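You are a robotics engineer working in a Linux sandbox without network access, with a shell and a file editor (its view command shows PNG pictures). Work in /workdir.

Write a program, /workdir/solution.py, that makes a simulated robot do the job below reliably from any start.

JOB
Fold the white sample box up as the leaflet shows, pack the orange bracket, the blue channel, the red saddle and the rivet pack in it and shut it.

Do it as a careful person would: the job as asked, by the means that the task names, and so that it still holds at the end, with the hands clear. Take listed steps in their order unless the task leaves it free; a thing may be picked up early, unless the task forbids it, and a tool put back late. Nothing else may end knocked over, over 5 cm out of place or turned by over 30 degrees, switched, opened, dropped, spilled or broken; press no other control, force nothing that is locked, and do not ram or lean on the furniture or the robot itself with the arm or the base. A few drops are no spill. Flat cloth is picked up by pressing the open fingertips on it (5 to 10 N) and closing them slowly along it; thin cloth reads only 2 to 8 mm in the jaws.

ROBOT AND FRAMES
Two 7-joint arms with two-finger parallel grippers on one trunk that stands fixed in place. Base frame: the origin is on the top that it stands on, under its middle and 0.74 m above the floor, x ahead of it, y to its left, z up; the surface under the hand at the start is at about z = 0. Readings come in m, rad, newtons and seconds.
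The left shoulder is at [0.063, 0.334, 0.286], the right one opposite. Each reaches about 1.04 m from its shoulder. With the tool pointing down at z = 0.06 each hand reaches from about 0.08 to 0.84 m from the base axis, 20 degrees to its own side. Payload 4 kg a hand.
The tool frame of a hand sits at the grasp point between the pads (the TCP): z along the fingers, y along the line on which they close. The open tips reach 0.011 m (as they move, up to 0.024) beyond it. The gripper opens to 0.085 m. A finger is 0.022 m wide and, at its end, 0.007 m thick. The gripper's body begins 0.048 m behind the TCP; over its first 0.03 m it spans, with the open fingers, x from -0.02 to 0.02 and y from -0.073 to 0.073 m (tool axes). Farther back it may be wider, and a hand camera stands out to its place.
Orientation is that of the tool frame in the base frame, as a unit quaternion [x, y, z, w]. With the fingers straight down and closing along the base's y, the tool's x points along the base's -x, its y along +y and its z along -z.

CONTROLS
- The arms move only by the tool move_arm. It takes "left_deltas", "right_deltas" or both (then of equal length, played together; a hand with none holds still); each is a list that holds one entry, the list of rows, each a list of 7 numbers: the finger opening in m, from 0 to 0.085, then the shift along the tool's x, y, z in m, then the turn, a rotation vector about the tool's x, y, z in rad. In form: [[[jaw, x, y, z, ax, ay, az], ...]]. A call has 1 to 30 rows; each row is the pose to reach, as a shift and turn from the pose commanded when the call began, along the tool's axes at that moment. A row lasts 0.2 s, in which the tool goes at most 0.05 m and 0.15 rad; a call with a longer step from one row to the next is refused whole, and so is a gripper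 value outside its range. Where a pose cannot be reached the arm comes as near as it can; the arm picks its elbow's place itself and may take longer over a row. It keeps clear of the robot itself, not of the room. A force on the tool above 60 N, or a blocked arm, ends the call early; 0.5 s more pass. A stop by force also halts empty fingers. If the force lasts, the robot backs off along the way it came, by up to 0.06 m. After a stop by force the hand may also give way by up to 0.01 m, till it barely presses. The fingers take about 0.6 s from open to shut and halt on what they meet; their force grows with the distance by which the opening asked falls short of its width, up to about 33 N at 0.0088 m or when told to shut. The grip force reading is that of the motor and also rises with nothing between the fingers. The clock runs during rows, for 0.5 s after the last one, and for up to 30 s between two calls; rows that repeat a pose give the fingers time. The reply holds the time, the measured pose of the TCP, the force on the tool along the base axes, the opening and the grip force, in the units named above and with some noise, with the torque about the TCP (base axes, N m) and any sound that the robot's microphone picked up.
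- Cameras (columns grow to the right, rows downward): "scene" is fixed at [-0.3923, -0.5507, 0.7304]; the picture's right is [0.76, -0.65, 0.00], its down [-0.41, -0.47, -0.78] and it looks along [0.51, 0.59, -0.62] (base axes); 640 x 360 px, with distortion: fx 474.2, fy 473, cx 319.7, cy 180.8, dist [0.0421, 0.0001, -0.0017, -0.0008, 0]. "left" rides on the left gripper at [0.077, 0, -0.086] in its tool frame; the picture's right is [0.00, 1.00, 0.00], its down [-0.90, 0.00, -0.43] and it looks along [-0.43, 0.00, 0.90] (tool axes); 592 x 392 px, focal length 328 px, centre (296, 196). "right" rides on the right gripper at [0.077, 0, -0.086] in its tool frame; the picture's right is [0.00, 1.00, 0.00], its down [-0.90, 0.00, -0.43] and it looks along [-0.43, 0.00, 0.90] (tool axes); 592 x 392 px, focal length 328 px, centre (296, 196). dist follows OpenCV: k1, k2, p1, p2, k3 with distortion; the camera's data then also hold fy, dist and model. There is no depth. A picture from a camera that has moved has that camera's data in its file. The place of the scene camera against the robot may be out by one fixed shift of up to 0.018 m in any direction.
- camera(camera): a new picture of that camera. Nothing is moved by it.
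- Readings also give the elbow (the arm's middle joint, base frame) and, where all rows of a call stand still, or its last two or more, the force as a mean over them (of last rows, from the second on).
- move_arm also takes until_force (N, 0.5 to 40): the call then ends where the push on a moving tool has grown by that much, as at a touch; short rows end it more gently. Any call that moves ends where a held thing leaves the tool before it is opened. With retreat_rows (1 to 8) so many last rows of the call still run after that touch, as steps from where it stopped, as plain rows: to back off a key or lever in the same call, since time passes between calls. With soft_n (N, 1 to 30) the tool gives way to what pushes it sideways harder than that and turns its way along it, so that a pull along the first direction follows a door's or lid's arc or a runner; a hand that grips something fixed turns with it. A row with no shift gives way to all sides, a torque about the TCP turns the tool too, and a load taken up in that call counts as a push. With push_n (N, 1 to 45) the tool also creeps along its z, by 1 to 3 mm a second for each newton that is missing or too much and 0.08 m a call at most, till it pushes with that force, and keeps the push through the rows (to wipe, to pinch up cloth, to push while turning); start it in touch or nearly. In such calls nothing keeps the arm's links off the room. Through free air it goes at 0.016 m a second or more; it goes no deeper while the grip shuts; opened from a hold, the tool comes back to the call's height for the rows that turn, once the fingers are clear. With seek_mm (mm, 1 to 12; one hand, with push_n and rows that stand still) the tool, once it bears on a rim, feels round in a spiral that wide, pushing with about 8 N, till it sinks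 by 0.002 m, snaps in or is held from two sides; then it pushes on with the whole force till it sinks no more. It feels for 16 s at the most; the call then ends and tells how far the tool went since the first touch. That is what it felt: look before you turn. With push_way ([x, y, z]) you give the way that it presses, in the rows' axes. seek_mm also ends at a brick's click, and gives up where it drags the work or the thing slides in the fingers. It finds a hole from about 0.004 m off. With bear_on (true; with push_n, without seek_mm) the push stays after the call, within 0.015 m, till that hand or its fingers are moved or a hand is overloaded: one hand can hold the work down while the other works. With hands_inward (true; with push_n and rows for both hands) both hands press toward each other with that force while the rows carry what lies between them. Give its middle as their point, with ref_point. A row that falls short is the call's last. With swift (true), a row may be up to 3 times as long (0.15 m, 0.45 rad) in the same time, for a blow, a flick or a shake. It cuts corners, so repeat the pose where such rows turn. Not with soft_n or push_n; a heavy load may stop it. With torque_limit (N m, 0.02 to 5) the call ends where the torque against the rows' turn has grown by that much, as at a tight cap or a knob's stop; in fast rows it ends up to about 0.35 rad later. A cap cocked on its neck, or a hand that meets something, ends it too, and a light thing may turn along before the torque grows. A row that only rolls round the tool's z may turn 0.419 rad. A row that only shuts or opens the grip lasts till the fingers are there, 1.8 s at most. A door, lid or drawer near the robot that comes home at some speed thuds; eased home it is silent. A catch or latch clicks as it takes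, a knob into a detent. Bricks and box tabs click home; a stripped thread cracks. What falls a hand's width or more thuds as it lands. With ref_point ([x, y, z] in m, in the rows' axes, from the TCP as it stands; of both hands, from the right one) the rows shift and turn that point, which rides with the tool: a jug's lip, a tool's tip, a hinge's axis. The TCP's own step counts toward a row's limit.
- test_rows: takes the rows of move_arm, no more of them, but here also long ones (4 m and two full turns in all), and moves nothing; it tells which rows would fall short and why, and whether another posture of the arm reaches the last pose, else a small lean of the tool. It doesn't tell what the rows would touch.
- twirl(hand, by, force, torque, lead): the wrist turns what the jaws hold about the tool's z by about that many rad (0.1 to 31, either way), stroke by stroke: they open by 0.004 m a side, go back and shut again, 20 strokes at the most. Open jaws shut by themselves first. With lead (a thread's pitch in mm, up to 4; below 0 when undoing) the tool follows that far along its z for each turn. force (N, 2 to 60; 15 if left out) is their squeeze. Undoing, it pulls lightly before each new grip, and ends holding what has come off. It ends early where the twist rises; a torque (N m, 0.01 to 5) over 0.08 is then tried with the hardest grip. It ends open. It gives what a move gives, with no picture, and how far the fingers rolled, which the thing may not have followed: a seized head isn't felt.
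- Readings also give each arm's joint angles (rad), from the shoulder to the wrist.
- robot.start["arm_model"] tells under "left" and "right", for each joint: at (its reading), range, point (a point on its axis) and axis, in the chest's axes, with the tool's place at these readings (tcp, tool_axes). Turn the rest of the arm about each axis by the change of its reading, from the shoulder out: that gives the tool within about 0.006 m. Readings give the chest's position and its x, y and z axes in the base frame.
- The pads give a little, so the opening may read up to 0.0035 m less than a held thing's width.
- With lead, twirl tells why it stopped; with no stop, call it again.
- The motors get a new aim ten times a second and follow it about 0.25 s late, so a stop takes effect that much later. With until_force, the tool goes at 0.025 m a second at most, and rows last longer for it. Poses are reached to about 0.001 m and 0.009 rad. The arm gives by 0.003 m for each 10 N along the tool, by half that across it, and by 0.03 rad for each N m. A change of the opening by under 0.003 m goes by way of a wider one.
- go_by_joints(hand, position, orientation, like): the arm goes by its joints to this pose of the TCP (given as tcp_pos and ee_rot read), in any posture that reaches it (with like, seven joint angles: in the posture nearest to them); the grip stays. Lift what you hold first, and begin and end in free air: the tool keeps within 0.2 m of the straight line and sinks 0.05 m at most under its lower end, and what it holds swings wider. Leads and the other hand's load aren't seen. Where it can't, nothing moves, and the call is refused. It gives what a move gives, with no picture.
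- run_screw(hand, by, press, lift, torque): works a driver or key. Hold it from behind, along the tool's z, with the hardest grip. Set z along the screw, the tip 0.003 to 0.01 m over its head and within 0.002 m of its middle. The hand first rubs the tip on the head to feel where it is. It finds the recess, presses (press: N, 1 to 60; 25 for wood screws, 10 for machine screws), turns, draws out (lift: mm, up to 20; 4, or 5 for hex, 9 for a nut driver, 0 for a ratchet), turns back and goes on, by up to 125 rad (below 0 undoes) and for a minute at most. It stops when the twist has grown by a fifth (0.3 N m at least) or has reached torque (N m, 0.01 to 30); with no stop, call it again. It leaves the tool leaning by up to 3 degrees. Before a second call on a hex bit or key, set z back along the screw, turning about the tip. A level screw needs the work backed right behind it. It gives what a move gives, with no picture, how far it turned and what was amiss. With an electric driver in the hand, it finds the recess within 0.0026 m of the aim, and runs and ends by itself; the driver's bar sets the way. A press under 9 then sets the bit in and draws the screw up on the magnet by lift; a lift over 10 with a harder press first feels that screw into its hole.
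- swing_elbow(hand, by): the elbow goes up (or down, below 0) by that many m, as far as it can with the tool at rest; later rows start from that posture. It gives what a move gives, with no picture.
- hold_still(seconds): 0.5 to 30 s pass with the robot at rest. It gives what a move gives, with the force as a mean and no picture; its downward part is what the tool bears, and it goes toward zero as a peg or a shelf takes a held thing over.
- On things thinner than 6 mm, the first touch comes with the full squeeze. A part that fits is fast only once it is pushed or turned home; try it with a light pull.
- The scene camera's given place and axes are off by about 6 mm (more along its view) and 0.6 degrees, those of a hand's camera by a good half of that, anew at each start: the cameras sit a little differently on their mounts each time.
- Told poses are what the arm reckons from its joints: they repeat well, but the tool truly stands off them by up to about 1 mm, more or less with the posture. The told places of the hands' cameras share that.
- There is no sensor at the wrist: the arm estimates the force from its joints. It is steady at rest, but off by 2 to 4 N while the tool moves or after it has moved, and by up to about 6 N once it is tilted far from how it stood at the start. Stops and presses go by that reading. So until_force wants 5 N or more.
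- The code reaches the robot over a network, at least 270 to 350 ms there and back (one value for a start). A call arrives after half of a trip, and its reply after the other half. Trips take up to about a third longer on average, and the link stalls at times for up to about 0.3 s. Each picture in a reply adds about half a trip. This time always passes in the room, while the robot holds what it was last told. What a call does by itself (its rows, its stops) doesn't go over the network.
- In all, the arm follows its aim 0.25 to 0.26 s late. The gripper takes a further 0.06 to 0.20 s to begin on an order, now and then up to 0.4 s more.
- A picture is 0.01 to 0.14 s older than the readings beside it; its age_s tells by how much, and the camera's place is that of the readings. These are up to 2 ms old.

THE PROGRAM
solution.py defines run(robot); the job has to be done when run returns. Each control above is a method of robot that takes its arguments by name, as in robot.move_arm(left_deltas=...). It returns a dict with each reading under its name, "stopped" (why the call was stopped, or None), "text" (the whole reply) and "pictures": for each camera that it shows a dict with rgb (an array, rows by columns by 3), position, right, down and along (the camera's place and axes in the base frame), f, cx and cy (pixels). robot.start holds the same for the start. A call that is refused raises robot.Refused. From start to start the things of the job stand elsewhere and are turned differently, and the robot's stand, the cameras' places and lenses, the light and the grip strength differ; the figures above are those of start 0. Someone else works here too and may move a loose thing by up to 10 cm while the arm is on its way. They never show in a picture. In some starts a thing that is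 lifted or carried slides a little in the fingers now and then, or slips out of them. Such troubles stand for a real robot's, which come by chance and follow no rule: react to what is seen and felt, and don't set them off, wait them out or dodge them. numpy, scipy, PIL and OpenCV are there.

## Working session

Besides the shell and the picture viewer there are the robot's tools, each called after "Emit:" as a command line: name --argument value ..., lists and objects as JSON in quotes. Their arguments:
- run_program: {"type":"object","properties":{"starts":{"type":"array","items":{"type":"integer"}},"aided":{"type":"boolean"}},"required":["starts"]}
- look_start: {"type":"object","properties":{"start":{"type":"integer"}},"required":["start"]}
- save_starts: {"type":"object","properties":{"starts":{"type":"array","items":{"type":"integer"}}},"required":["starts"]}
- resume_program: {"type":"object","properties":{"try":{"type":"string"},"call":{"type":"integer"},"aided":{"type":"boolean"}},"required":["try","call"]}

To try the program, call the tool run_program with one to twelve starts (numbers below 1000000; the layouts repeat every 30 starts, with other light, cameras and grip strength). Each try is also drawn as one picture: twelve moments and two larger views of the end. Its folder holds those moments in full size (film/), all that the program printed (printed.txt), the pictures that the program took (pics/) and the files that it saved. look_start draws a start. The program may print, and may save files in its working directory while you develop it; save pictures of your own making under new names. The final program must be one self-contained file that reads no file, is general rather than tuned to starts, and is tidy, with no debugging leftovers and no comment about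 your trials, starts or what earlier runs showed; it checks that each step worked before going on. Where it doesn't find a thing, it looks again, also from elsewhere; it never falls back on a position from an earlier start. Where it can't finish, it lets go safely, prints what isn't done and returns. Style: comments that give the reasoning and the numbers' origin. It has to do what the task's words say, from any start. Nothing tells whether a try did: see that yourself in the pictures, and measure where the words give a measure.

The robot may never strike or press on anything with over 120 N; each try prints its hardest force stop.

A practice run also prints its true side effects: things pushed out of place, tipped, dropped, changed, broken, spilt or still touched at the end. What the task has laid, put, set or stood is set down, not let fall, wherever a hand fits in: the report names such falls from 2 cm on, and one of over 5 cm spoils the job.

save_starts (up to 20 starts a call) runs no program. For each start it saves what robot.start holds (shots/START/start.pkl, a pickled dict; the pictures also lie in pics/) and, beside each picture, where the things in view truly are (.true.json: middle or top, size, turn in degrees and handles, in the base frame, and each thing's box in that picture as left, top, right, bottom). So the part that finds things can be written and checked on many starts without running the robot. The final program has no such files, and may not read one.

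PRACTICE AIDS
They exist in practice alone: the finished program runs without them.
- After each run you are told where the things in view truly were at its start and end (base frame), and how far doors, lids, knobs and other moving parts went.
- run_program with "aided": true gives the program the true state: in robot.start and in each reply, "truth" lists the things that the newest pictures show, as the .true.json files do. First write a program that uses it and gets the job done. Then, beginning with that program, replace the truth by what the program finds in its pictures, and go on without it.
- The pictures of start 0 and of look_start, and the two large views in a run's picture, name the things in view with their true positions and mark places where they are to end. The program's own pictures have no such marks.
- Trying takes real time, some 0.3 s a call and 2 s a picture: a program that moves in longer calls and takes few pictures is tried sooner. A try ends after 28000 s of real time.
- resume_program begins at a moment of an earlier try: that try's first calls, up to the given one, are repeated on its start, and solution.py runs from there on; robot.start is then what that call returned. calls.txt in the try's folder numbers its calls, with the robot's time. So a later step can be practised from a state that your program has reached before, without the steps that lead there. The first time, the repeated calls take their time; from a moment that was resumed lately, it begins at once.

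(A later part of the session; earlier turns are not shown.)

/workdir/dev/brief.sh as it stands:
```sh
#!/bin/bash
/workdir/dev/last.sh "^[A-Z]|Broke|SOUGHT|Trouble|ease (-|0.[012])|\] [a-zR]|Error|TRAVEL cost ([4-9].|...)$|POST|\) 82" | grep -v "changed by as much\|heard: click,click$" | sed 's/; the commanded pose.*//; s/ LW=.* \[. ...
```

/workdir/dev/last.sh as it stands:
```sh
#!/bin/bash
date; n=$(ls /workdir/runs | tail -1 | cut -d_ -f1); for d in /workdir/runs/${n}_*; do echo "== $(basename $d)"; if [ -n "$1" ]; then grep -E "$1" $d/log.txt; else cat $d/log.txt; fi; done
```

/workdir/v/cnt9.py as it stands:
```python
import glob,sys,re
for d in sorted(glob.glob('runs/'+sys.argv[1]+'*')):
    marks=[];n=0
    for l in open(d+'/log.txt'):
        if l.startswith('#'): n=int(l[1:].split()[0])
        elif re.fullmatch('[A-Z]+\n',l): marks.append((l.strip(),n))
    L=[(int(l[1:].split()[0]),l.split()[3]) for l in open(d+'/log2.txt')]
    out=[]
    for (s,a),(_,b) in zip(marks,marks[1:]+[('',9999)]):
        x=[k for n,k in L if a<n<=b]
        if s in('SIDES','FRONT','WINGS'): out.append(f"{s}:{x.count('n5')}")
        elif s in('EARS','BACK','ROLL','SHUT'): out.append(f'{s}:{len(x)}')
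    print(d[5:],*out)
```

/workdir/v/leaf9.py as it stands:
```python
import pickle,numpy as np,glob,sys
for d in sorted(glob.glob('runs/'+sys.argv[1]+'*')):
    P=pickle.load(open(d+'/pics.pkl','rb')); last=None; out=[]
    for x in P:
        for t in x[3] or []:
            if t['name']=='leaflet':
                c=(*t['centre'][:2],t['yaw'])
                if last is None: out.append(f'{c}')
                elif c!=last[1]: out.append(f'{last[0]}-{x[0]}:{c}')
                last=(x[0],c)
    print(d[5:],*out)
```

Emit:
run_program --starts '[72,75,81,33,36,39,44,50,52,53,56,57]' --aided true

```text
start 72: the program ran to its end; ended at 1446 s after 522 calls; force stops 0; side effects: none; picture: runs/079_start72/film.png
truly, at the start (base frame, m): white sample box middle [0.161, 0.087, 0.002], turned 112.0 degrees; orange bracket middle [0.193, -0.174, 0.014], turned -133.0 degrees; white sample box inside top [0.159, 0.087, 0.003], turned 112.0 degrees; blue channel middle [0.102, -0.129, 0.012], turned -164.0 degrees; red saddle middle [0.208, 0.344, 0.012], turned -96.0 degrees; rivet pack middle [0.028, -0.234, 0.012], turned -53.0 degrees; white sample box left front ear middle [0.278, 0.01, 0.002], turned to 0.0 degrees (shut 90.0, open 0.0); white sample box left side middle [0.204, -0.02, 0.002], turned to 0.0 degrees (shut 90.0, open 0.0); white sample box inner wall middle [0.276, 0.134, 0.002], turned to 0.0 degrees (shut 90.0, open 0.0); white sample box wall top middle [0.255, 0.125, 0.002], turned to -0.0 degrees (shut 90.0, open 0.0); white sample box right front ear middle [0.191, 0.225, 0.002], turned to 0.0 degrees (shut 90.0, open 0.0); white sample box front wall middle [0.234, 0.117, 0.002], turned to -0.0 degrees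 (shut 90.0, open 0.0); white sample box left back ear middle [0.132, -0.049, 0.002], turned to 0.0 degrees (shut 90.0, open 0.0)
truly, at the end (base frame, m): white sample box middle [0.22, -0.084, 0.002], turned 15.0 degrees; white sample box inside top [0.219, -0.083, 0.003], turned 15.0 degrees; white sample box wall top middle [0.234, -0.138, 0.041], turned to 85.0 degrees (shut 90.0, open 0.0); white sample box front wall middle [0.235, -0.142, 0.021], turned to 89.2 degrees (shut 90.0, open 0.0); white sample box inner wall middle [0.233, -0.135, 0.022], turned to 93.9 degrees (shut 90.0, open 0.0); white sample box lid flap middle [0.232, -0.131, 0.021], turned to 87.6 degrees (shut 90.0, open 0.0); white sample box right lid wing middle [0.308, -0.057, 0.024], turned to 90.0 degrees (shut 90.0, open 0.0); white sample box right side middle [0.313, -0.059, 0.021], turned to 89.3 degrees (shut 90.0, open 0.0); white sample box lid middle [0.218, -0.079, 0.039], turned to 92.5 degrees (shut 90.0, open 0.0); white sample box back wall middle [0.205, -0.027, 0.021], turned to 89.6 degrees (shut 90.0, open 0.0); white sample box left side middle [0.126, -0.109, 0.021], turned to 89.2 degrees (shut 90.0, open 0.0)
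truly, parts that move: white sample box left front ear turns from 90 (shut) to 0 (open) degrees: 0 at the start, -30.8 to 149.4 on the way, 89.5 at the end; white sample box left side turns from 90 (shut) to 0 (open) degrees: 0 at the start, -0.1 to 147.2 on the way, 89.2 at the end; white sample box inner wall turns from 90 (shut) to 0 (open) degrees: 0 at the start, -0.9 to 122.9 on the way, 93.9 at the end; white sample box wall top turns from 90 (shut) to 0 (open) degrees: -0 at the start, -0.8 to 87.7 on the way, 85 at the end; white sample box right front ear turns from 90 (shut) to 0 (open) degrees: 0 at the start, -34.9 to 156.1 on the way, 89.5 at the end; white sample box front wall turns from 90 (shut) to 0 (open) degrees: -0 at the start, -0.2 to 90.7 on the way, 89.2 at the end; white sample box left back ear turns from 90 (shut) to 0 (open) degrees: 0 at the start, -30.7 to 156.5 on the way, 89.5 at the end; white sample box back wall turns from 90 (shut) to 0 (open) degrees: -0 at the start, -0.4 to 90.7 on the way, 89.6 at the end

start 75: the program ran to its end; ended at 1710 s after 658 calls; force stops 0; side effects: none; picture: runs/079_start75/film.png
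truly, at the start (base frame, m): white sample box middle [0.101, -0.171, 0.002], turned 157.0 degrees; orange bracket middle [0.415, 0.139, 0.014], turned 71.0 degrees; white sample box inside top [0.101, -0.172, 0.003], turned 157.0 degrees; red saddle middle [0.176, -0.368, 0.012], turned -13.0 degrees; rivet pack middle [0.211, 0.147, 0.012], turned 24.0 degrees; leaflet middle [0.452, -0.193, 0.133], turned -76.0 degrees; duct tape middle [0.54, 0.37, 0.024], turned -90.0 degrees; white sample box left side middle [0.209, -0.216, 0.002], turned to 0.0 degrees (shut 90.0, open 0.0); white sample box left front ear middle [0.239, -0.142, 0.002], turned to 0.0 degrees (shut 90.0, open 0.0); white sample box left back ear middle [0.178, -0.288, 0.002], turned to 0.0 degrees (shut 90.0, open 0.0); white sample box left lid wing middle [0.14, -0.355, 0.002], turned to 0.0 degrees (shut 90.0, open 0.0); white sample box inner wall middle [0.149, -0.056, 0.002], turned to 0.0 degrees (shut 90.0, open 0.0); white sample box wall top middle [0.141, -0.077, 0.002], turned to -0.0 degrees (shut 90.0, open 0.0)
truly, at the end (base frame, m): white sample box middle [0.21, -0.061, 0.002], turned 9.0 degrees; orange bracket middle [0.372, 0.42, 0.014], turned 70.0 degrees; white sample box inside top [0.21, -0.059, 0.003], turned 9.0 degrees; blue channel middle [0.244, 0.324, 0.012], turned 101.0 degrees; red saddle middle [0.212, -0.38, 0.012], turned -13.0 degrees; rivet pack middle [0.371, 0.325, 0.012], turned 24.0 degrees; leaflet middle [0.472, -0.196, 0.133], turned -80.0 degrees; white sample box right lid wing middle [0.283, 0.071, 0.077], turned to 89.7 degrees (shut 90.0, open 0.0); white sample box lid flap middle [0.185, 0.103, 0.117], turned to 51.3 degrees (shut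 90.0, open 0.0); white sample box wall top middle [0.219, -0.116, 0.041], turned to 81.5 degrees (shut 90.0, open 0.0); white sample box lid middle [0.191, 0.065, 0.065], turned to 0.1 degrees (shut 90.0, open 0.0); white sample box front wall middle [0.22, -0.119, 0.021], turned to 89.3 degrees (shut 90.0, open 0.0); white sample box right side middle [0.306, -0.046, 0.021], turned to 89.0 degrees (shut 90.0, open 0.0); white sample box inner wall middle [0.218, -0.112, 0.022], turned to 97.3 degrees (shut 90.0, open 0.0); white sample box right back ear middle [0.275, 0.008, 0.021], turned to 84.7 degrees (shut 90.0, open 0.0); duct tape middle [0.54, 0.37, 0.024], turned -90.0 degrees
truly, parts that move: white sample box left side turns from 90 (shut) to 0 (open) degrees: 0 at the start, -0.1 to 148.9 on the way, 89.4 at the end; white sample box left front ear turns from 90 (shut) to 0 (open) degrees: 0 at the start, -35.1 to 151.2 on the way, 89.5 at the end; white sample box left back ear turns from 90 (shut) to 0 (open) degrees: 0 at the start, -35 to 153.3 on the way, 86.3 at the end; white sample box left lid wing turns from 90 (shut) to 0 (open) degrees: 0 at the start, 0 to 158.7 on the way, 90.3 at the end; white sample box inner wall turns from 90 (shut) to 0 (open) degrees: 0 at the start, -0.2 to 125.1 on the way, 97.3 at the end; white sample box wall top turns from 90 (shut) to 0 (open) degrees: -0 at the start, -0.1 to 84.3 on the way, 81.5 at the end; white sample box front wall turns from 90 (shut) to 0 (open) degrees: -0 at the start, -0.1 to 90.8 on the way, 89.3 at the end; white sample box right front ear turns from 90 (shut) to 0 (open) degrees: 0 at the start, -20.2 to 155.4 on the way, 89.5 at the end

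start 81: the program ran to its end; ended at 1336 s after 481 calls; force stops 0; side effects: none; picture: runs/079_start81/film.png
truly, at the start (base frame, m): white sample box middle [0.16, 0.093, 0.002], turned 70.0 degrees; orange bracket middle [0.187, -0.194, 0.014], turned -172.0 degrees; blue channel middle [0.103, -0.145, 0.012], turned 146.0 degrees; red saddle middle [0.21, 0.373, 0.012], turned 45.0 degrees; rivet pack middle [0.009, -0.14, 0.012], turned -45.0 degrees; white sample box inner wall middle [0.276, 0.051, 0.002], turned to 0.0 degrees (shut 90.0, open 0.0); white sample box wall top middle [0.255, 0.059, 0.002], turned to -0.0 degrees (shut 90.0, open 0.0); white sample box left front ear middle [0.195, -0.043, 0.002], turned to 0.0 degrees (shut 90.0, open 0.0); white sample box front wall middle [0.234, 0.067, 0.002], turned to -0.0 degrees (shut 90.0, open 0.0); white sample box right front ear middle [0.275, 0.175, 0.002], turned to 0.0 degrees (shut 90.0, open 0.0); white sample box left side middle [0.12, -0.016, 0.002], turned to 0.0 degrees (shut 90.0, open 0.0)
truly, at the end (base frame, m): white sample box middle [0.231, 0.0, 0.002], turned -90.0 degrees; orange bracket middle [0.236, -0.281, 0.014], turned -132.0 degrees; white sample box inside top [0.233, 0.0, 0.003], turned -90.0 degrees; blue channel middle [0.234, -0.024, 0.015], turned 180.0 degrees; red saddle middle [0.21, 0.373, 0.012], turned 45.0 degrees; rivet pack middle [0.213, -0.285, 0.014], turned -42.0 degrees; white sample box right lid wing middle [0.351, -0.092, 0.077], turned to 90.7 degrees (shut 90.0, open 0.0); white sample box left lid wing middle [0.351, 0.092, 0.077], turned to 91.0 degrees (shut 90.0, open 0.0); white sample box lid flap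 middle [0.397, 0.0, 0.117], turned to 49.7 degrees (shut 90.0, open 0.0); white sample box lid middle [0.359, 0.0, 0.065], turned to 0.1 degrees (shut 90.0, open 0.0); white sample box left back ear middle [0.287, 0.075, 0.021], turned to 89.6 degrees (shut 90.0, open 0.0); white sample box right back ear middle [0.288, -0.074, 0.021], turned to 87.2 degrees (shut 90.0, open 0.0); white sample box left side middle [0.232, 0.097, 0.021], turned to 88.6 degrees (shut 90.0, open 0.0); white sample box right side middle [0.231, -0.096, 0.021], turned to 89.6 degrees (shut 90.0, open 0.0); white sample box back wall middle [0.305, 0.0, 0.015], turned to 42.9 degrees (shut 90.0, open 0.0); white sample box left front ear middle [0.176, 0.073, 0.022], turned to 89.5 degrees (shut 90.0, open 0.0)
truly, parts that move: white sample box inner wall turns from 90 (shut) to 0 (open) degrees: 0 at the start, -2.1 to 125.6 on the way, 94.4 at the end; white sample box wall top turns from 90 (shut) to 0 (open) degrees: -0 at the start, -1.9 to 87.1 on the way, 84.5 at the end; white sample box left front ear turns from 90 (shut) to 0 (open) degrees: 0 at the start, -35.2 to 149.4 on the way, 89.5 at the end; white sample box front wall turns from 90 (shut) to 0 (open) degrees: -0 at the start, -0.9 to 90.7 on the way, 89.2 at the end; white sample box right front ear turns from 90 (shut) to 0 (open) degrees: 0 at the start, -35.4 to 156.7 on the way, 89.5 at the end; white sample box left side turns from 90 (shut) to 0 (open) degrees: 0 at the start, 0 to 148 on the way, 88.6 at the end; white sample box back wall turns from 90 (shut) to 0 (open) degrees: -0 at the start, -0.3 to 90.6 on the way, 42.9 at the end; white sample box lid turns from 90 (shut) to 0 (open) degrees: -0 at the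 start, -0.2 to 0.7 on the way, 0.1 at the end

start 33: the program ran to its end; ended at 1215 s after 449 calls; force stops 0; side effects: none; picture: runs/079_start33/film.png
truly, at the start (base frame, m): white sample box middle [0.256, -0.02, 0.002], turned 83.0 degrees; orange bracket middle [0.185, -0.377, 0.014], turned -85.0 degrees; white sample box inside top [0.254, -0.02, 0.003], turned 83.0 degrees; blue channel middle [0.055, -0.24, 0.012], turned -4.0 degrees; red saddle middle [0.157, 0.201, 0.012], turned -139.0 degrees; rivet pack middle [0.337, -0.237, 0.012], turned 158.0 degrees; white sample box inner wall middle [0.379, -0.036, 0.002], turned to 0.0 degrees (shut 90.0, open 0.0); white sample box wall top middle [0.357, -0.033, 0.002], turned to -0.0 degrees (shut 90.0, open 0.0); white sample box right front ear middle [0.35, 0.085, 0.002], turned to 0.0 degrees (shut 90.0, open 0.0); white sample box front wall middle [0.334, -0.03, 0.002], turned to -0.0 degrees (shut 90.0, open 0.0); white sample box left front ear middle [0.32, -0.145, 0.002], turned to 0.0 degrees (shut 90.0, open 0.0); white sample box right side middle [0.271, 0.095, 0.002], turned to 0.0 degrees (shut 90.0, open 0.0)
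truly, at the end (base frame, m): white sample box inside top [0.22, -0.081, 0.003], turned 15.0 degrees; white sample box wall top middle [0.235, -0.137, 0.041], turned to 87.1 degrees (shut 90.0, open 0.0); white sample box front wall middle [0.236, -0.14, 0.021], turned to 89.2 degrees (shut 90.0, open 0.0); white sample box inner wall middle [0.234, -0.134, 0.022], turned to 91.8 degrees (shut 90.0, open 0.0); white sample box lid flap middle [0.233, -0.13, 0.021], turned to 87.5 degrees (shut 90.0, open 0.0); white sample box right lid wing middle [0.308, -0.056, 0.024], turned to 90.7 degrees (shut 90.0, open 0.0); white sample box right side middle [0.314, -0.058, 0.021], turned to 89.5 degrees (shut 90.0, open 0.0); white sample box lid middle [0.219, -0.078, 0.039], turned to 92.5 degrees (shut 90.0, open 0.0); white sample box back wall middle [0.205, -0.026, 0.021], turned to 89.5 degrees (shut 90.0, open 0.0); white sample box left side middle [0.127, -0.108, 0.021], turned to 89.2 degrees (shut 90.0, open 0.0)
truly, parts that move: white sample box inner wall turns from 90 (shut) to 0 (open) degrees: 0 at the start, 0 to 126 on the way, 91.8 at the end; white sample box wall top turns from 90 (shut) to 0 (open) degrees: -0 at the start, -0 to 90.1 on the way, 87.1 at the end; white sample box right front ear turns from 90 (shut) to 0 (open) degrees: 0 at the start, -33.4 to 155 on the way, 89.5 at the end; white sample box front wall turns from 90 (shut) to 0 (open) degrees: -0 at the start, -0 to 90.7 on the way, 89.2 at the end; white sample box left front ear turns from 90 (shut) to 0 (open) degrees: 0 at the start, -39.6 to 150.8 on the way, 89.5 at the end; white sample box right side turns from 90 (shut) to 0 (open) degrees: 0 at the start, 0 to 147.8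 on the way, 89.5 at the end; white sample box left side turns from 90 (shut) to 0 (open) degrees: 0 at the start, 0 to 149.3 on the way, 89.2 at the end; white sample box back wall turns from 90 (shut) to 0 (open) degrees: -0 at the start, -0.7 to 90.7 on the way, 89.5 at the end

start 36: the program ran to its end; ended at 1408 s after 509 calls; force stops 0; side effects: none; picture: runs/079_start36/film.png
truly, at the start (base frame, m): white sample box middle [0.122, -0.163, 0.002], turned -105.0 degrees; orange bracket middle [0.21, 0.118, 0.014], turned -96.0 degrees; white sample box inside top [0.124, -0.163, 0.003], turned -105.0 degrees; blue channel middle [0.415, 0.136, 0.012], turned -120.0 degrees; red saddle middle [0.178, -0.413, 0.012], turned -113.0 degrees; rivet pack middle [0.294, 0.077, 0.012], turned 83.0 degrees; leaflet middle [0.484, -0.18, 0.133], turned -97.0 degrees; white sample box right lid wing middle [0.244, -0.305, 0.002], turned to 0.0 degrees (shut 90.0, open 0.0); white sample box lid flap middle [0.336, -0.22, 0.002], turned to 0.0 degrees (shut 90.0, open 0.0); white sample box lid middle [0.269, -0.202, 0.002], turned to -0.0 degrees (shut 90.0, open 0.0); white sample box right back ear middle [0.167, -0.295, 0.002], turned to 0.0 degrees (shut 90.0, open 0.0); white sample box left lid wing middle [0.299, -0.1, 0.002], turned to 0.0 degrees (shut 90.0, open 0.0); white sample box back wall middle [0.198, -0.183, 0.002], turned to -0.0 degrees (shut 90.0, open 0.0)
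truly, at the end (base frame, m): white sample box middle [0.219, -0.083, 0.002], turned 15.0 degrees; white sample box inside top [0.219, -0.082, 0.003], turned 15.0 degrees; leaflet middle [0.484, -0.18, 0.133], turned -97.0 degrees; white sample box wall top middle [0.234, -0.138, 0.041], turned to 85.2 degrees (shut 90.0, open 0.0); white sample box front wall middle [0.234, -0.141, 0.021], turned to 89.2 degrees (shut 90.0, open 0.0); white sample box inner wall middle [0.233, -0.134, 0.022], turned to 93.7 degrees (shut 90.0, open 0.0); white sample box lid flap middle [0.232, -0.13, 0.022], turned to 87.4 degrees (shut 90.0, open 0.0); white sample box right lid wing middle [0.307, -0.057, 0.025], turned to 90.5 degrees (shut 90.0, open 0.0); white sample box right side middle [0.313, -0.059, 0.021], turned to 89.2 degrees (shut 90.0, open 0.0); white sample box lid middle [0.218, -0.078, 0.039], turned to 92.6 degrees (shut 90.0, open 0.0); white sample box back wall middle [0.204, -0.026, 0.021], turned to 89.2 degrees (shut 90.0, open 0.0); duct tape middle [0.54, 0.37, 0.024], turned -90.0 degrees; white sample box left side middle [0.126, -0.108, 0.021], turned to 89.1 degrees (shut 90.0, open 0.0)
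truly, parts that move: white sample box right lid wing turns from 90 (shut) to 0 (open) degrees: 0 at the start, 0 to 159.1 on the way, 90.5 at the end; white sample box lid flap turns from 90 (shut) to 0 (open) degrees: 0 at the start, 0 to 108 on the way, 87.4 at the end; white sample box lid turns from 90 (shut) to 0 (open) degrees: -0 at the start, -0 to 92.6 on the way, 92.6 at the end; white sample box right back ear turns from 90 (shut) to 0 (open) degrees: 0 at the start, -30.5 to 155.9 on the way, 89.4 at the end; white sample box left lid wing turns from 90 (shut) to 0 (open) degrees: 0 at the start, 0 to 159.7 on the way, 90.8 at the end; white sample box back wall turns from 90 (shut) to 0 (open) degrees: -0 at the start, -0.4 to 90.7 on the way, 89.2 at the end; white sample box right side turns from 90 (shut) to 0 (open) degrees: 0 at the start, 0 to 147.1 on the way, 89.2 at the end; white sample box front wall turns from 90 (shut) to 0 (open) degrees: -0 at the start, -0 to 90.7 on the way, 89.2 at the end

start 39: the program ran to its end; ended at 1480 s after 532 calls; force stops 0; side effects: none; picture: runs/079_start39/film.png
truly, at the start (base frame, m): white sample box middle [0.225, 0.097, 0.002], turned 71.0 degrees; orange bracket middle [0.124, -0.211, 0.014], turned -9.0 degrees; white sample box inside top [0.223, 0.097, 0.003], turned 71.0 degrees; blue channel middle [0.163, -0.113, 0.012], turned 131.0 degrees; red saddle middle [0.218, 0.394, 0.012], turned 142.0 degrees; rivet pack middle [0.043, -0.095, 0.012], turned -100.0 degrees; white sample box inner wall middle [0.342, 0.057, 0.002], turned to -0.0 degrees (shut 90.0, open 0.0); white sample box right front ear middle [0.338, 0.181, 0.002], turned to 0.0 degrees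 (shut 90.0, open 0.0); white sample box left front ear middle [0.263, -0.039, 0.002], turned to 0.0 degrees (shut 90.0, open 0.0); white sample box wall top middle [0.321, 0.064, 0.002], turned to -0.0 degrees (shut 90.0, open 0.0); white sample box front wall middle [0.299, 0.071, 0.002], turned to -0.0 degrees (shut 90.0, open 0.0); white sample box right side middle [0.262, 0.207, 0.002], turned to 0.0 degrees (shut 90.0, open 0.0); white sample box left side middle [0.187, -0.013, 0.002], turned to 0.0 degrees (shut 90.0, open 0.0); white sample box right back ear middle [0.188, 0.232, 0.002], turned to 0.0 degrees (shut 90.0, open 0.0); white sample box right lid wing middle [0.113, 0.247, 0.002], turned to 0.0 degrees (shut 90.0, open 0.0)
truly, at the end (base frame, m): white sample box inside top [0.219, -0.082, 0.003], turned 15.0 degrees; white sample box wall top middle [0.234, -0.137, 0.041], turned to 85.7 degrees (shut 90.0, open 0.0); white sample box front wall middle [0.235, -0.141, 0.021], turned to 89.2 degrees (shut 90.0, open 0.0); white sample box inner wall middle [0.233, -0.134, 0.022], turned to 93.2 degrees (shut 90.0, open 0.0); white sample box lid flap middle [0.232, -0.13, 0.021], turned to 87.5 degrees (shut 90.0, open 0.0); white sample box right lid wing middle [0.308, -0.056, 0.024], turned to 91.1 degrees (shut 90.0, open 0.0); white sample box right side middle [0.313, -0.058, 0.021], turned to 89.4 degrees (shut 90.0, open 0.0); white sample box lid middle [0.218, -0.078, 0.038], turned to 92.6 degrees (shut 90.0, open 0.0); white sample box back wall middle [0.204, -0.026, 0.021], turned to 89.7 degrees (shut 90.0, open 0.0); white sample box left side middle [0.126, -0.108, 0.021], turned to 89.2 degrees (shut 90.0, open 0.0)
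truly, parts that move: white sample box inner wall turns from 90 (shut) to 0 (open) degrees: -0 at the start, -1.4 to 122.8 on the way, 93.2 at the end; white sample box right front ear turns from 90 (shut) to 0 (open) degrees: 0 at the start, -34 to 155.5 on the way, 89.5 at the end; white sample box left front ear turns from 90 (shut) to 0 (open) degrees: 0 at the start, -34.9 to 149.7 on the way, 89.5 at the end; white sample box wall top turns from 90 (shut) to 0 (open) degrees: -0 at the start, -0 to 88.7 on the way, 85.7 at the end; white sample box front wall turns from 90 (shut) to 0 (open) degrees: -0 at the start, -0.1 to 90.7 on the way, 89.2 at the end; white sample box right side turns from 90 (shut) to 0 (open) degrees: 0 at the start, 0 to 147.9 on the way, 89.4 at the end; white sample box left side turns from 90 (shut) to 0 (open) degrees: 0 at the start, 0 to 148 on the way, 89.2 at the end; white sample box right back ear turns from 90 (shut) to 0 (open) degrees: 0 at the start, -33.9 to 149.3 on the way, 89.5 at the end

start 44: the program ran to its end; ended at 1244 s after 466 calls; force stops 0; side effects: none; picture: runs/079_start44/film.png
truly, at the start (base frame, m): white sample box middle [0.24, 0.101, 0.002], turned 82.0 degrees; orange bracket middle [0.138, -0.246, 0.014], turned 148.0 degrees; white sample box inside top [0.239, 0.101, 0.003], turned 82.0 degrees; blue channel middle [0.228, -0.128, 0.012], turned -7.0 degrees; red saddle middle [0.19, 0.306, 0.012], turned 32.0 degrees; rivet pack middle [0.053, -0.118, 0.012], turned -39.0 degrees; white sample box right front ear middle [0.335, 0.205, 0.002], turned to 0.0 degrees (shut 90.0, open 0.0); white sample box inner wall middle [0.363, 0.084, 0.002], turned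 to 0.0 degrees (shut 90.0, open 0.0); white sample box wall top middle [0.341, 0.087, 0.002], turned to -0.0 degrees (shut 90.0, open 0.0); white sample box front wall middle [0.318, 0.09, 0.002], turned to -0.0 degrees (shut 90.0, open 0.0); white sample box right side middle [0.256, 0.216, 0.002], turned to 0.0 degrees (shut 90.0, open 0.0); white sample box right back ear middle [0.179, 0.226, 0.002], turned to 0.0 degrees (shut 90.0, open 0.0); white sample box left front ear middle [0.304, -0.025, 0.002], turned to 0.0 degrees (shut 90.0, open 0.0); white sample box back wall middle [0.162, 0.111, 0.002], turned to -0.0 degrees (shut 90.0, open 0.0); white sample box left side middle [0.225, -0.015, 0.002], turned to 0.0 degrees (shut 90.0, open 0.0); white sample box right lid wing middle [0.101, 0.227, 0.002], turned to 0.0 degrees (shut 90.0, open 0.0)
truly, at the end (base frame, m): white sample box inside top [0.22, -0.082, 0.003], turned 15.0 degrees; white sample box wall top middle [0.234, -0.138, 0.041], turned to 85.4 degrees (shut 90.0, open 0.0); white sample box front wall middle [0.235, -0.141, 0.021], turned to 89.2 degrees (shut 90.0, open 0.0); white sample box inner wall middle [0.233, -0.134, 0.022], turned to 93.5 degrees (shut 90.0, open 0.0); white sample box lid flap middle [0.232, -0.131, 0.022], turned to 87.4 degrees (shut 90.0, open 0.0); white sample box right lid wing middle [0.308, -0.057, 0.024], turned to 90.8 degrees (shut 90.0, open 0.0); white sample box right side middle [0.313, -0.059, 0.021], turned to 89.6 degrees (shut 90.0, open 0.0); white sample box lid middle [0.219, -0.079, 0.039], turned to 92.6 degrees (shut 90.0, open 0.0); white sample box back wall middle [0.205, -0.027, 0.021], turned to 89.4 degrees (shut 90.0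, open 0.0); white sample box left side middle [0.126, -0.109, 0.021], turned to 89.1 degrees (shut 90.0, open 0.0)
truly, parts that move: white sample box right front ear turns from 90 (shut) to 0 (open) degrees: 0 at the start, -38.4 to 156.2 on the way, 89.5 at the end; white sample box inner wall turns from 90 (shut) to 0 (open) degrees: 0 at the start, 0 to 125.8 on the way, 93.5 at the end; white sample box wall top turns from 90 (shut) to 0 (open) degrees: -0 at the start, -0 to 88.1 on the way, 85.4 at the end; white sample box front wall turns from 90 (shut) to 0 (open) degrees: -0 at the start, -0 to 90.7 on the way, 89.2 at the end; white sample box right side turns from 90 (shut) to 0 (open) degrees: 0 at the start, -0.1 to 149.6 on the way, 89.6 at the end; white sample box right back ear turns from 90 (shut) to 0 (open) degrees: 0 at the start, -38.3 to 153.8 on the way, 89.5 at the end; white sample box left front ear turns from 90 (shut) to 0 (open) degrees: 0 at the start, -39.1 to 148.9 on the way, 89.5 at the end; white sample box back wall turns from 90 (shut) to 0 (open) degrees: -0 at the start, -0.4 to 90.7 on the way, 89.4 at the end

start 50: the program ran to its end; ended at 1541 s after 579 calls; force stops 0; side effects: none; picture: runs/079_start50/film.png
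truly, at the start (base frame, m): white sample box middle [0.135, 0.078, 0.002], turned -80.0 degrees; orange bracket middle [0.421, 0.341, 0.014], turned 178.0 degrees; white sample box inside top [0.137, 0.079, 0.003], turned -80.0 degrees; blue channel middle [0.257, 0.285, 0.012], turned 50.0 degrees; red saddle middle [0.142, -0.194, 0.012], turned 24.0 degrees; rivet pack middle [0.253, 0.367, 0.012], turned 1.0 degrees; leaflet middle [0.489, 0.029, 0.133], turned -92.0 degrees; duct tape middle [0.54, 0.57, 0.024], turned -90.0 degrees; white sample box lid flap middle [0.353, 0.115, 0.002], turned to 0.0 degrees (shut 90.0, open 0.0); white sample box right lid wing middle [0.305, -0.001, 0.002], turned to 0.0 degrees (shut 90.0, open 0.0); white sample box lid middle [0.285, 0.104, 0.002], turned to -0.0 degrees (shut 90.0, open 0.0); white sample box right back ear middle [0.231, -0.023, 0.002], turned to 0.0 degrees (shut 90.0, open 0.0); white sample box back wall middle [0.213, 0.091, 0.002], turned to -0.0 degrees (shut 90.0, open 0.0); white sample box left lid wing middle [0.27, 0.209, 0.002], turned to 0.0 degrees (shut 90.0, open 0.0); white sample box left back ear middle [0.193, 0.205, 0.002], turned to 0.0 degrees (shut 90.0, open 0.0); white sample box right side middle [0.154, -0.036, 0.002], turned to 0.0 degrees (shut 90.0, open 0.0)
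truly, at the end (base frame, m): white sample box inside top [0.219, -0.082, 0.003], turned 15.0 degrees; white sample box wall top middle [0.234, -0.138, 0.041], turned to 78.5 degrees (shut 90.0, open 0.0); leaflet middle [0.489, 0.029, 0.133], turned -92.0 degrees; white sample box front wall middle [0.235, -0.141, 0.021], turned to 89.4 degrees (shut 90.0, open 0.0); white sample box inner wall middle [0.233, -0.135, 0.023], turned to 100.3 degrees (shut 90.0, open 0.0); white sample box lid flap middle [0.232, -0.131, 0.022], turned to 87.8 degrees (shut 90.0, open 0.0); white sample box right lid wing middle [0.308, -0.057, 0.025], turned to 90.8 degrees (shut 90.0, open 0.0); white sample box right side middle [0.313, -0.059, 0.021], turned to 89.4 degrees (shut 90.0, open 0.0); white sample box lid middle [0.218, -0.079, 0.039], turned to 92.3 degrees (shut 90.0, open 0.0); white sample box back wall middle [0.204, -0.027, 0.021], turned to 89.3 degrees (shut 90.0, open 0.0); white sample box left lid wing middle [0.13, -0.105, 0.025], turned to 89.7 degrees (shut 90.0, open 0.0); white sample box left side middle [0.126, -0.109, 0.021], turned to 89.1 degrees (shut 90.0, open 0.0)
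truly, parts that move: white sample box lid flap turns from 90 (shut) to 0 (open) degrees: 0 at the start, 0 to 108.8 on the way, 87.8 at the end; white sample box right lid wing turns from 90 (shut) to 0 (open) degrees: 0 at the start, -0.1 to 159.8 on the way, 90.8 at the end; white sample box lid turns from 90 (shut) to 0 (open) degrees: -0 at the start, -0.2 to 92.3 on the way, 92.3 at the end; white sample box right back ear turns from 90 (shut) to 0 (open) degrees: 0 at the start, -36.6 to 150 on the way, 89.5 at the end; white sample box back wall turns from 90 (shut) to 0 (open) degrees: -0 at the start, -0.3 to 90.7 on the way, 89.3 at the end; white sample box left lid wing turns from 90 (shut) to 0 (open) degrees: 0 at the start, 0 to 158 on the way, 89.7 at the end; white sample box left back ear turns from 90 (shut) to 0 (open) degrees: 0 at the start, -36.2 to 156.1 on the way, 89.4 at the end; white sample box right side turns from 90 (shut) to 0 (open) degrees: 0 at the start, 0 to 148.5 on the way, 89.4 at the end

start 52: the program ran to its end; ended at 1666 s after 614 calls; force stops 0; side effects: none; picture: runs/079_start52/film.png
truly, at the start (base frame, m): white sample box middle [0.12, -0.159, 0.002], turned -84.0 degrees; orange bracket middle [0.085, 0.202, 0.014], turned -147.0 degrees; white sample box inside top [0.121, -0.158, 0.003], turned -84.0 degrees; blue channel middle [0.266, 0.2, 0.012], turned -100.0 degrees; red saddle middle [0.186, -0.341, 0.012], turned -49.0 degrees; rivet pack middle [0.173, 0.094, 0.012], turned 29.0 degrees; leaflet middle [0.484, -0.144, 0.133], turned -90.0 degrees; white sample box right lid wing middle [0.284, -0.249, 0.002], turned to 0.0 degrees (shut 90.0, open 0.0); white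 sample box left lid wing middle [0.263, -0.038, 0.002], turned to 0.0 degrees (shut 90.0, open 0.0); duct tape middle [0.54, 0.37, 0.024], turned -90.0 degrees; white sample box lid flap middle [0.34, -0.137, 0.002], turned to 0.0 degrees (shut 90.0, open 0.0); white sample box right back ear middle [0.209, -0.266, 0.002], turned to 0.0 degrees (shut 90.0, open 0.0); white sample box lid middle [0.271, -0.143, 0.002], turned to -0.0 degrees (shut 90.0, open 0.0); white sample box left back ear middle [0.186, -0.036, 0.002], turned to 0.0 degrees (shut 90.0, open 0.0); white sample box back wall middle [0.198, -0.151, 0.002], turned to -0.0 degrees (shut 90.0, open 0.0); white sample box left side middle [0.108, -0.043, 0.002], turned to 0.0 degrees (shut 90.0, open 0.0)
truly, at the end (base frame, m): white sample box inside top [0.22, -0.082, 0.003], turned 15.0 degrees; leaflet middle [0.484, -0.144, 0.133], turned -90.0 degrees; white sample box wall top middle [0.235, -0.138, 0.041], turned to 87.9 degrees (shut 90.0, open 0.0); white sample box front wall middle [0.236, -0.141, 0.021], turned to 89.2 degrees (shut 90.0, open 0.0); white sample box inner wall middle [0.234, -0.135, 0.022], turned to 91.0 degrees (shut 90.0, open 0.0); white sample box lid flap middle [0.233, -0.13, 0.021], turned to 85.0 degrees (shut 90.0, open 0.0); white sample box right lid wing middle [0.308, -0.056, 0.024], turned to 90.7 degrees (shut 90.0, open 0.0); white sample box right side middle [0.314, -0.059, 0.021], turned to 89.3 degrees (shut 90.0, open 0.0); white sample box lid middle [0.218, -0.078, 0.039], turned to 94.5 degrees (shut 90.0, open 0.0); white sample box right back ear middle [0.277, -0.011, 0.021], turned to 89.3 degrees (shut 90.0, open 0.0); white sample box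 back wall middle [0.205, -0.026, 0.021], turned to 87.5 degrees (shut 90.0, open 0.0); white sample box left lid wing middle [0.13, -0.103, 0.024], turned to 90.8 degrees (shut 90.0, open 0.0); white sample box left side middle [0.127, -0.109, 0.021], turned to 89.3 degrees (shut 90.0, open 0.0)
truly, parts that move: white sample box right lid wing turns from 90 (shut) to 0 (open) degrees: 0 at the start, -0.1 to 159.7 on the way, 90.7 at the end; white sample box left lid wing turns from 90 (shut) to 0 (open) degrees: 0 at the start, 0 to 159.8 on the way, 90.8 at the end; white sample box lid flap turns from 90 (shut) to 0 (open) degrees: 0 at the start, -0.1 to 108.8 on the way, 85 at the end; white sample box right back ear turns from 90 (shut) to 0 (open) degrees: 0 at the start, -36.1 to 151 on the way, 89.3 at the end; white sample box lid turns from 90 (shut) to 0 (open) degrees: -0 at the start, -0.1 to 94.5 on the way, 94.5 at the end; white sample box left back ear turns from 90 (shut) to 0 (open) degrees: 0 at the start, -32.5 to 156.4 on the way, 89.3 at the end; white sample box back wall turns from 90 (shut) to 0 (open) degrees: -0 at the start, -0.4 to 90.7 on the way, 87.5 at the end; white sample box left side turns from 90 (shut) to 0 (open) degrees: 0 at the start, -0.1 to 147.6 on the way, 89.3 at the end

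start 53: the program ran to its end; ended at 1565 s after 581 calls; force stops 0; side effects: none; picture: runs/079_start53/film.png
truly, at the start (base frame, m): white sample box middle [0.149, -0.059, 0.002], turned -88.0 degrees; orange bracket middle [0.2, 0.221, 0.014], turned 60.0 degrees; white sample box inside top [0.151, -0.059, 0.003], turned -88.0 degrees; blue channel middle [0.039, 0.178, 0.012], turned -31.0 degrees; red saddle middle [-0.003, -0.202, 0.012], turned 28.0 degrees; rivet pack middle [0.33, 0.161, 0.012], turned -59.0 degrees; leaflet middle [0.503, 0.05, 0.133], turned -89.0 degrees; white sample box lid flap middle [0.371, -0.052, 0.002], turned to 0.0 degrees (shut 90.0, open 0.0); white sample box lid middle [0.301, -0.054, 0.002], turned to -0.0 degrees (shut 90.0, open 0.0); duct tape middle [0.54, 0.47, 0.024], turned -90.0 degrees; white sample box right lid wing middle [0.308, -0.16, 0.002], turned to 0.0 degrees (shut 90.0, open 0.0); white sample box left lid wing middle [0.3, 0.052, 0.002], turned to 0.0 degrees (shut 90.0, open 0.0); white sample box back wall middle [0.228, -0.057, 0.002], turned to -0.0 degrees (shut 90.0, open 0.0); white sample box right back ear middle [0.231, -0.172, 0.002], turned to 0.0 degrees (shut 90.0, open 0.0); white sample box left back ear middle [0.223, 0.059, 0.002], turned to 0.0 degrees (shut 90.0, open 0.0); white sample box right side middle [0.153, -0.176, 0.002], turned to 0.0 degrees (shut 90.0, open 0.0)
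truly, at the end (base frame, m): white sample box inside top [0.218, -0.082, 0.003], turned 15.0 degrees; white sample box wall top middle [0.233, -0.138, 0.041], turned to 84.9 degrees (shut 90.0, open 0.0); leaflet middle [0.503, 0.05, 0.133], turned -89.0 degrees; white sample box front wall middle [0.234, -0.141, 0.021], turned to 89.2 degrees (shut 90.0, open 0.0); white sample box inner wall middle [0.232, -0.134, 0.022], turned to 94.0 degrees (shut 90.0, open 0.0); white sample box lid flap middle [0.231, -0.131, 0.021], turned to 86.8 degrees (shut 90.0, open 0.0); white sample box right lid wing middle [0.307, -0.057, 0.024], turned to 91.1 degrees (shut 90.0, open 0.0); white sample box right side middle [0.312, -0.059, 0.021], turned to 89.6 degrees (shut 90.0, open 0.0); white sample box lid middle [0.217, -0.079, 0.038], turned to 93.1 degrees (shut 90.0, open 0.0); white sample box back wall middle [0.204, -0.027, 0.021], turned to 89.3 degrees (shut 90.0, open 0.0); white sample box left lid wing middle [0.129, -0.104, 0.024], turned to 90.6 degrees (shut 90.0, open 0.0); white sample box left side middle [0.125, -0.109, 0.021], turned to 89.2 degrees (shut 90.0, open 0.0); duct tape middle [0.54, 0.47, 0.024], turned -90.0 degrees
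truly, parts that move: white sample box lid flap turns from 90 (shut) to 0 (open) degrees: 0 at the start, 0 to 109.5 on the way, 86.8 at the end; white sample box lid turns from 90 (shut) to 0 (open) degrees: -0 at the start, -0.1 to 93.1 on the way, 93.1 at the end; white sample box right lid wing turns from 90 (shut) to 0 (open) degrees: 0 at the start, -0.1 to 160.3 on the way, 91.1 at the end; white sample box left lid wing turns from 90 (shut) to 0 (open) degrees: 0 at the start, 0 to 159.8 on the way, 90.6 at the end; white sample box back wall turns from 90 (shut) to 0 (open) degrees: -0 at the start, -0.4 to 90.7 on the way, 89.3 at the end; white sample box right back ear turns from 90 (shut) to 0 (open) degrees: 0 at the start, -40.8 to 150.7 on the way, 89.4 at the end; white sample box left back ear turns from 90 (shut) to 0 (open) degrees: 0 at the start, -38.9 to 155.7 on the way, 89.4 at the end; white sample box right side turns from 90 (shut) to 0 (open) degrees: 0 at the start, 0 to 150.3 on the way, 89.6 at the end

start 56: the program ran to its end; ended at 1466 s after 506 calls; force stops 0; side effects: none; picture: runs/079_start56/film.png
truly, at the start (base frame, m): white sample box middle [0.2, 0.111, 0.002], turned 99.0 degrees; orange bracket middle [0.14, -0.119, 0.014], turned -83.0 degrees; white sample box inside top [0.198, 0.111, 0.003], turned 99.0 degrees; blue channel middle [0.035, -0.215, 0.012], turned 18.0 degrees; red saddle middle [0.264, 0.354, 0.012], turned 155.0 degrees; rivet pack middle [0.019, -0.102, 0.012], turned 72.0 degrees; white sample box left front ear middle [0.297, 0.009, 0.002], turned to 0.0 degrees (shut 90.0, open 0.0); white sample box left side middle [0.219, -0.004, 0.002], turned to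 0.0 degrees (shut 90.0, open 0.0); white sample box right front ear middle [0.261, 0.238, 0.002], turned to 0.0 degrees (shut 90.0, open 0.0); white sample box inner wall middle [0.323, 0.13, 0.002], turned to 0.0 degrees (shut 90.0, open 0.0); white sample box wall top middle [0.301, 0.127, 0.002], turned to -0.0 degrees (shut 90.0, open 0.0); white sample box front wall middle [0.278, 0.123, 0.002], turned to -0.0 degrees (shut 90.0, open 0.0); white sample box left back ear middle [0.141, -0.016, 0.002], turned to 0.0 degrees (shut 90.0, open 0.0); white sample box right side middle [0.182, 0.226, 0.002], turned to 0.0 degrees (shut 90.0, open 0.0)
truly, at the end (base frame, m): white sample box middle [0.219, -0.082, 0.002], turned 15.0 degrees; white sample box inside top [0.219, -0.081, 0.003], turned 15.0 degrees; white sample box wall top middle [0.234, -0.136, 0.041], turned to 84.8 degrees (shut 90.0, open 0.0); white sample box front wall middle [0.235, -0.139, 0.021], turned to 89.2 degrees (shut 90.0, open 0.0); white sample box inner wall middle [0.233, -0.133, 0.022], turned to 94.1 degrees (shut 90.0, open 0.0); white sample box lid flap middle [0.232, -0.129, 0.022], turned to 87.5 degrees (shut 90.0, open 0.0); white sample box right lid wing middle [0.307, -0.055, 0.025], turned to 92.1 degrees (shut 90.0, open 0.0); white sample box right side middle [0.313, -0.057, 0.021], turned to 89.3 degrees (shut 90.0, open 0.0); white sample box lid middle [0.218, -0.077, 0.039], turned to 92.5 degrees (shut 90.0, open 0.0); white sample box right back ear middle [0.277, -0.009, 0.021], turned to 89.5 degrees (shut 90.0, open 0.0); white sample box back wall middle [0.204, -0.025, 0.021], turned to 89.4 degrees (shut 90.0, open 0.0); white sample box left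 side middle [0.126, -0.107, 0.021], turned to 89.1 degrees (shut 90.0, open 0.0)
truly, parts that move: white sample box left front ear turns from 90 (shut) to 0 (open) degrees: 0 at the start, -32.7 to 148.9 on the way, 89.5 at the end; white sample box left side turns from 90 (shut) to 0 (open) degrees: 0 at the start, 0 to 147.5 on the way, 89.1 at the end; white sample box right front ear turns from 90 (shut) to 0 (open) degrees: 0 at the start, -37.5 to 156.6 on the way, 89.5 at the end; white sample box inner wall turns from 90 (shut) to 0 (open) degrees: 0 at the start, -1.4 to 123.2 on the way, 94.1 at the end; white sample box wall top turns from 90 (shut) to 0 (open) degrees: -0 at the start, -0 to 87.5 on the way, 84.8 at the end; white sample box front wall turns from 90 (shut) to 0 (open) degrees: -0 at the start, -0.1 to 90.7 on the way, 89.2 at the end; white sample box left back ear turns from 90 (shut) to 0 (open) degrees: 0 at the start, -32.6 to 155.5 on the way, 89.4 at the end; white sample box right side turns from 90 (shut) to 0 (open) degrees: 0 at the start, 0 to 148.8 on the way, 89.3 at the end

start 57: the program ran to its end; ended at 1714 s after 597 calls; force stops 0; side effects: none; picture: runs/079_start57/film.png
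truly, at the start (base frame, m): white sample box middle [0.137, -0.097, 0.002], turned -83.0 degrees; orange bracket middle [0.105, 0.249, 0.014], turned -16.0 degrees; white sample box inside top [0.138, -0.097, 0.003], turned -83.0 degrees; blue channel middle [0.212, 0.181, 0.012], turned 109.0 degrees; red saddle middle [0.171, -0.338, 0.012], turned 178.0 degrees; rivet pack middle [0.177, 0.108, 0.012], turned 14.0 degrees; duct tape middle [0.54, 0.37, 0.024], turned -90.0 degrees; leaflet middle [0.501, -0.024, 0.133], turned -96.0 degrees; white sample box lid flap middle [0.356, -0.068, 0.002], turned to 0.0 degrees (shut 90.0, open 0.0); white sample box left lid wing middle [0.276, 0.028, 0.002], turned to 0.0 degrees (shut 90.0, open 0.0); white sample box lid middle [0.288, -0.077, 0.002], turned to -0.0 degrees (shut 90.0, open 0.0); white sample box left back ear middle [0.199, 0.028, 0.002], turned to 0.0 degrees (shut 90.0, open 0.0); white sample box back wall middle [0.215, -0.087, 0.002], turned to -0.0 degrees (shut 90.0, open 0.0); white sample box right side middle [0.152, -0.212, 0.002], turned to 0.0 degrees (shut 90.0, open 0.0)
truly, at the end (base frame, m): white sample box inside top [0.219, -0.082, 0.003], turned 15.0 degrees; white sample box wall top middle [0.234, -0.138, 0.041], turned to 87.1 degrees (shut 90.0, open 0.0); leaflet middle [0.501, -0.024, 0.133], turned -96.0 degrees; white sample box front wall middle [0.235, -0.141, 0.021], turned to 89.2 degrees (shut 90.0, open 0.0); white sample box inner wall middle [0.233, -0.134, 0.022], turned to 91.8 degrees (shut 90.0, open 0.0); white sample box lid flap middle [0.232, -0.131, 0.022], turned to 88.2 degrees (shut 90.0, open 0.0); white sample box right lid wing middle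 [0.307, -0.057, 0.025], turned to 90.8 degrees (shut 90.0, open 0.0); white sample box right side middle [0.313, -0.059, 0.021], turned to 89.1 degrees (shut 90.0, open 0.0); white sample box lid middle [0.218, -0.079, 0.039], turned to 91.9 degrees (shut 90.0, open 0.0); white sample box back wall middle [0.204, -0.026, 0.021], turned to 90.0 degrees (shut 90.0, open 0.0); duct tape middle [0.54, 0.37, 0.024], turned -90.0 degrees; white sample box left lid wing middle [0.129, -0.104, 0.025], turned to 89.2 degrees (shut 90.0, open 0.0); white sample box left side middle [0.126, -0.108, 0.021], turned to 89.1 degrees (shut 90.0, open 0.0)
truly, parts that move: white sample box lid flap turns from 90 (shut) to 0 (open) degrees: 0 at the start, 0 to 108.1 on the way, 88.2 at the end; white sample box left lid wing turns from 90 (shut) to 0 (open) degrees: 0 at the start, 0 to 156.4 on the way, 89.2 at the end; white sample box lid turns from 90 (shut) to 0 (open) degrees: -0 at the start, -0.2 to 91.9 on the way, 91.9 at the end; white sample box left back ear turns from 90 (shut) to 0 (open) degrees: 0 at the start, -40.5 to 156.2 on the way, 89.5 at the end; white sample box back wall turns from 90 (shut) to 0 (open) degrees: -0 at the start, -0.7 to 90.7 on the way, 90 at the end; white sample box right side turns from 90 (shut) to 0 (open) degrees: 0 at the start, -0.1 to 148.5 on the way, 89.1 at the end; white sample box right lid wing turns from 90 (shut) to 0 (open) degrees: 0 at the start, -0.1 to 159 on the way, 90.8 at the end; white sample box right back ear turns from 90 (shut) to 0 (open) degrees: 0 at the start, -37.3 to 149.8 on the way, 89.5 at the end
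```

```bash
cd /workdir && cp -r dev/src dev/src_079 && dev/brief.sh | cut -c1-140; python3 v/cnt9.py 079; python3 v/leaf9.py 079 | grep :
```

```text
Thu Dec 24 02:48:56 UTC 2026
== 079_start33
SURVEY SIDES EARS FRONT ROLL BACK WINGS PACK SHUT END 
== 079_start36
SURVEY 
Broke off a try: the orange bracket is not properly between the fingers
SIDES EARS FRONT ROLL BACK WINGS PACK SHUT END 
== 079_start39
SURVEY 
   [48 move_arm] stopped in row 10 (left hand): the held thing left the tool
Broke off a try: stopped in row 10 (left hand): the held thing left the tool
   [60 move_arm] stopped in row 11 (left hand): the held thing left the tool
Broke off a try: stopped in row 11 (left hand): the held thing left the tool
SIDES EARS FRONT ROLL BACK WINGS PACK SHUT END 
== 079_start44
SURVEY SIDES EARS FRONT ROLL BACK WINGS PACK SHUT END 
== 079_start50
SURVEY SIDES EARS FRONT ROLL BACK WINGS PACK SHUT END 
== 079_start52
SURVEY 
   [37 move_arm] stopped in row 2 (right hand): the held thing left the tool
SIDES EARS FRONT ROLL BACK WINGS PACK SHUT END 
== 079_start53
SURVEY 
   [79 move_arm] stopped in row 8 (left hand): the held thing left the tool
SIDES EARS FRONT ROLL BACK WINGS PACK SHUT END 
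== 079_start56
SURVEY SIDES EARS FRONT ROLL BACK WINGS PACK 
#443 t1305 riv SOUGHT 251,16,178 e[-1,-1] -2 
SHUT END 
== 079_start57
SURVEY SIDES EARS FRONT ROLL BACK WINGS PACK SHUT END 
== 079_start72
SURVEY SIDES EARS FRONT ROLL 
   plan l ease 0.27 w0 h7
BACK WINGS PACK 
#429 t1209 BOX SOUGHT 194,142,-9 s0.80 e-2.9-1.5-0.3
SHUT END 
== 079_start75
SURVEY SIDES EARS FRONT ROLL 
   plan r ease 0.02 w1 hNone
BACK WINGS PACK 
Trouble: the hands cannot reach the box
Trouble: the hands cannot reach the box
Trouble: the hands cannot reach the box
FAILED 
== 079_start81
SURVEY SIDES EARS FRONT ROLL BACK WINGS PACK 
Trouble: the hands cannot get at the orange bracket
Trouble: the hands cannot get at the orange bracket
Trouble: the hands cannot get at the orange bracket
FAILED 
079_start33 SIDES:2 EARS:4 FRONT:1 ROLL:9 BACK:1 WINGS:3 SHUT:7
079_start36 SIDES:2 EARS:4 FRONT:1 ROLL:8 BACK:1 WINGS:3 SHUT:7
079_start39 SIDES:2 EARS:4 FRONT:3 ROLL:8 BACK:1 WINGS:3 SHUT:7
079_start44 SIDES:2 EARS:4 FRONT:1 ROLL:8 BACK:1 WINGS:3 SHUT:7
079_start50 SIDES:2 EARS:4 FRONT:1 ROLL:7 BACK:1 WINGS:5 SHUT:7
079_start52 SIDES:2 EARS:4 FRONT:1 ROLL:8 BACK:1 WINGS:6 SHUT:14
079_start53 SIDES:2 EARS:4 FRONT:1 ROLL:8 BACK:1 WINGS:4 SHUT:7
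079_start56 SIDES:2 EARS:4 FRONT:3 ROLL:7 BACK:1 WINGS:3 SHUT:7
079_start57 SIDES:2 EARS:4 FRONT:3 ROLL:8 BACK:1 WINGS:3 SHUT:7
079_start72 SIDES:2 EARS:4 FRONT:1 ROLL:7 BACK:1 WINGS:5 SHUT:7
079_start75 SIDES:5 EARS:4 FRONT:1 ROLL:7 BACK:1 WINGS:8
079_start81 SIDES:2 EARS:5 FRONT:4 ROLL:8 BACK:1 WINGS:3
079_start75 (0.452, -0.193, -76.0) 269-276:(0.453, -0.196, -76.0) 295-302:(0.465, -0.193, -79.0) 409-455:(0.472, -0.196, -80.0)
```

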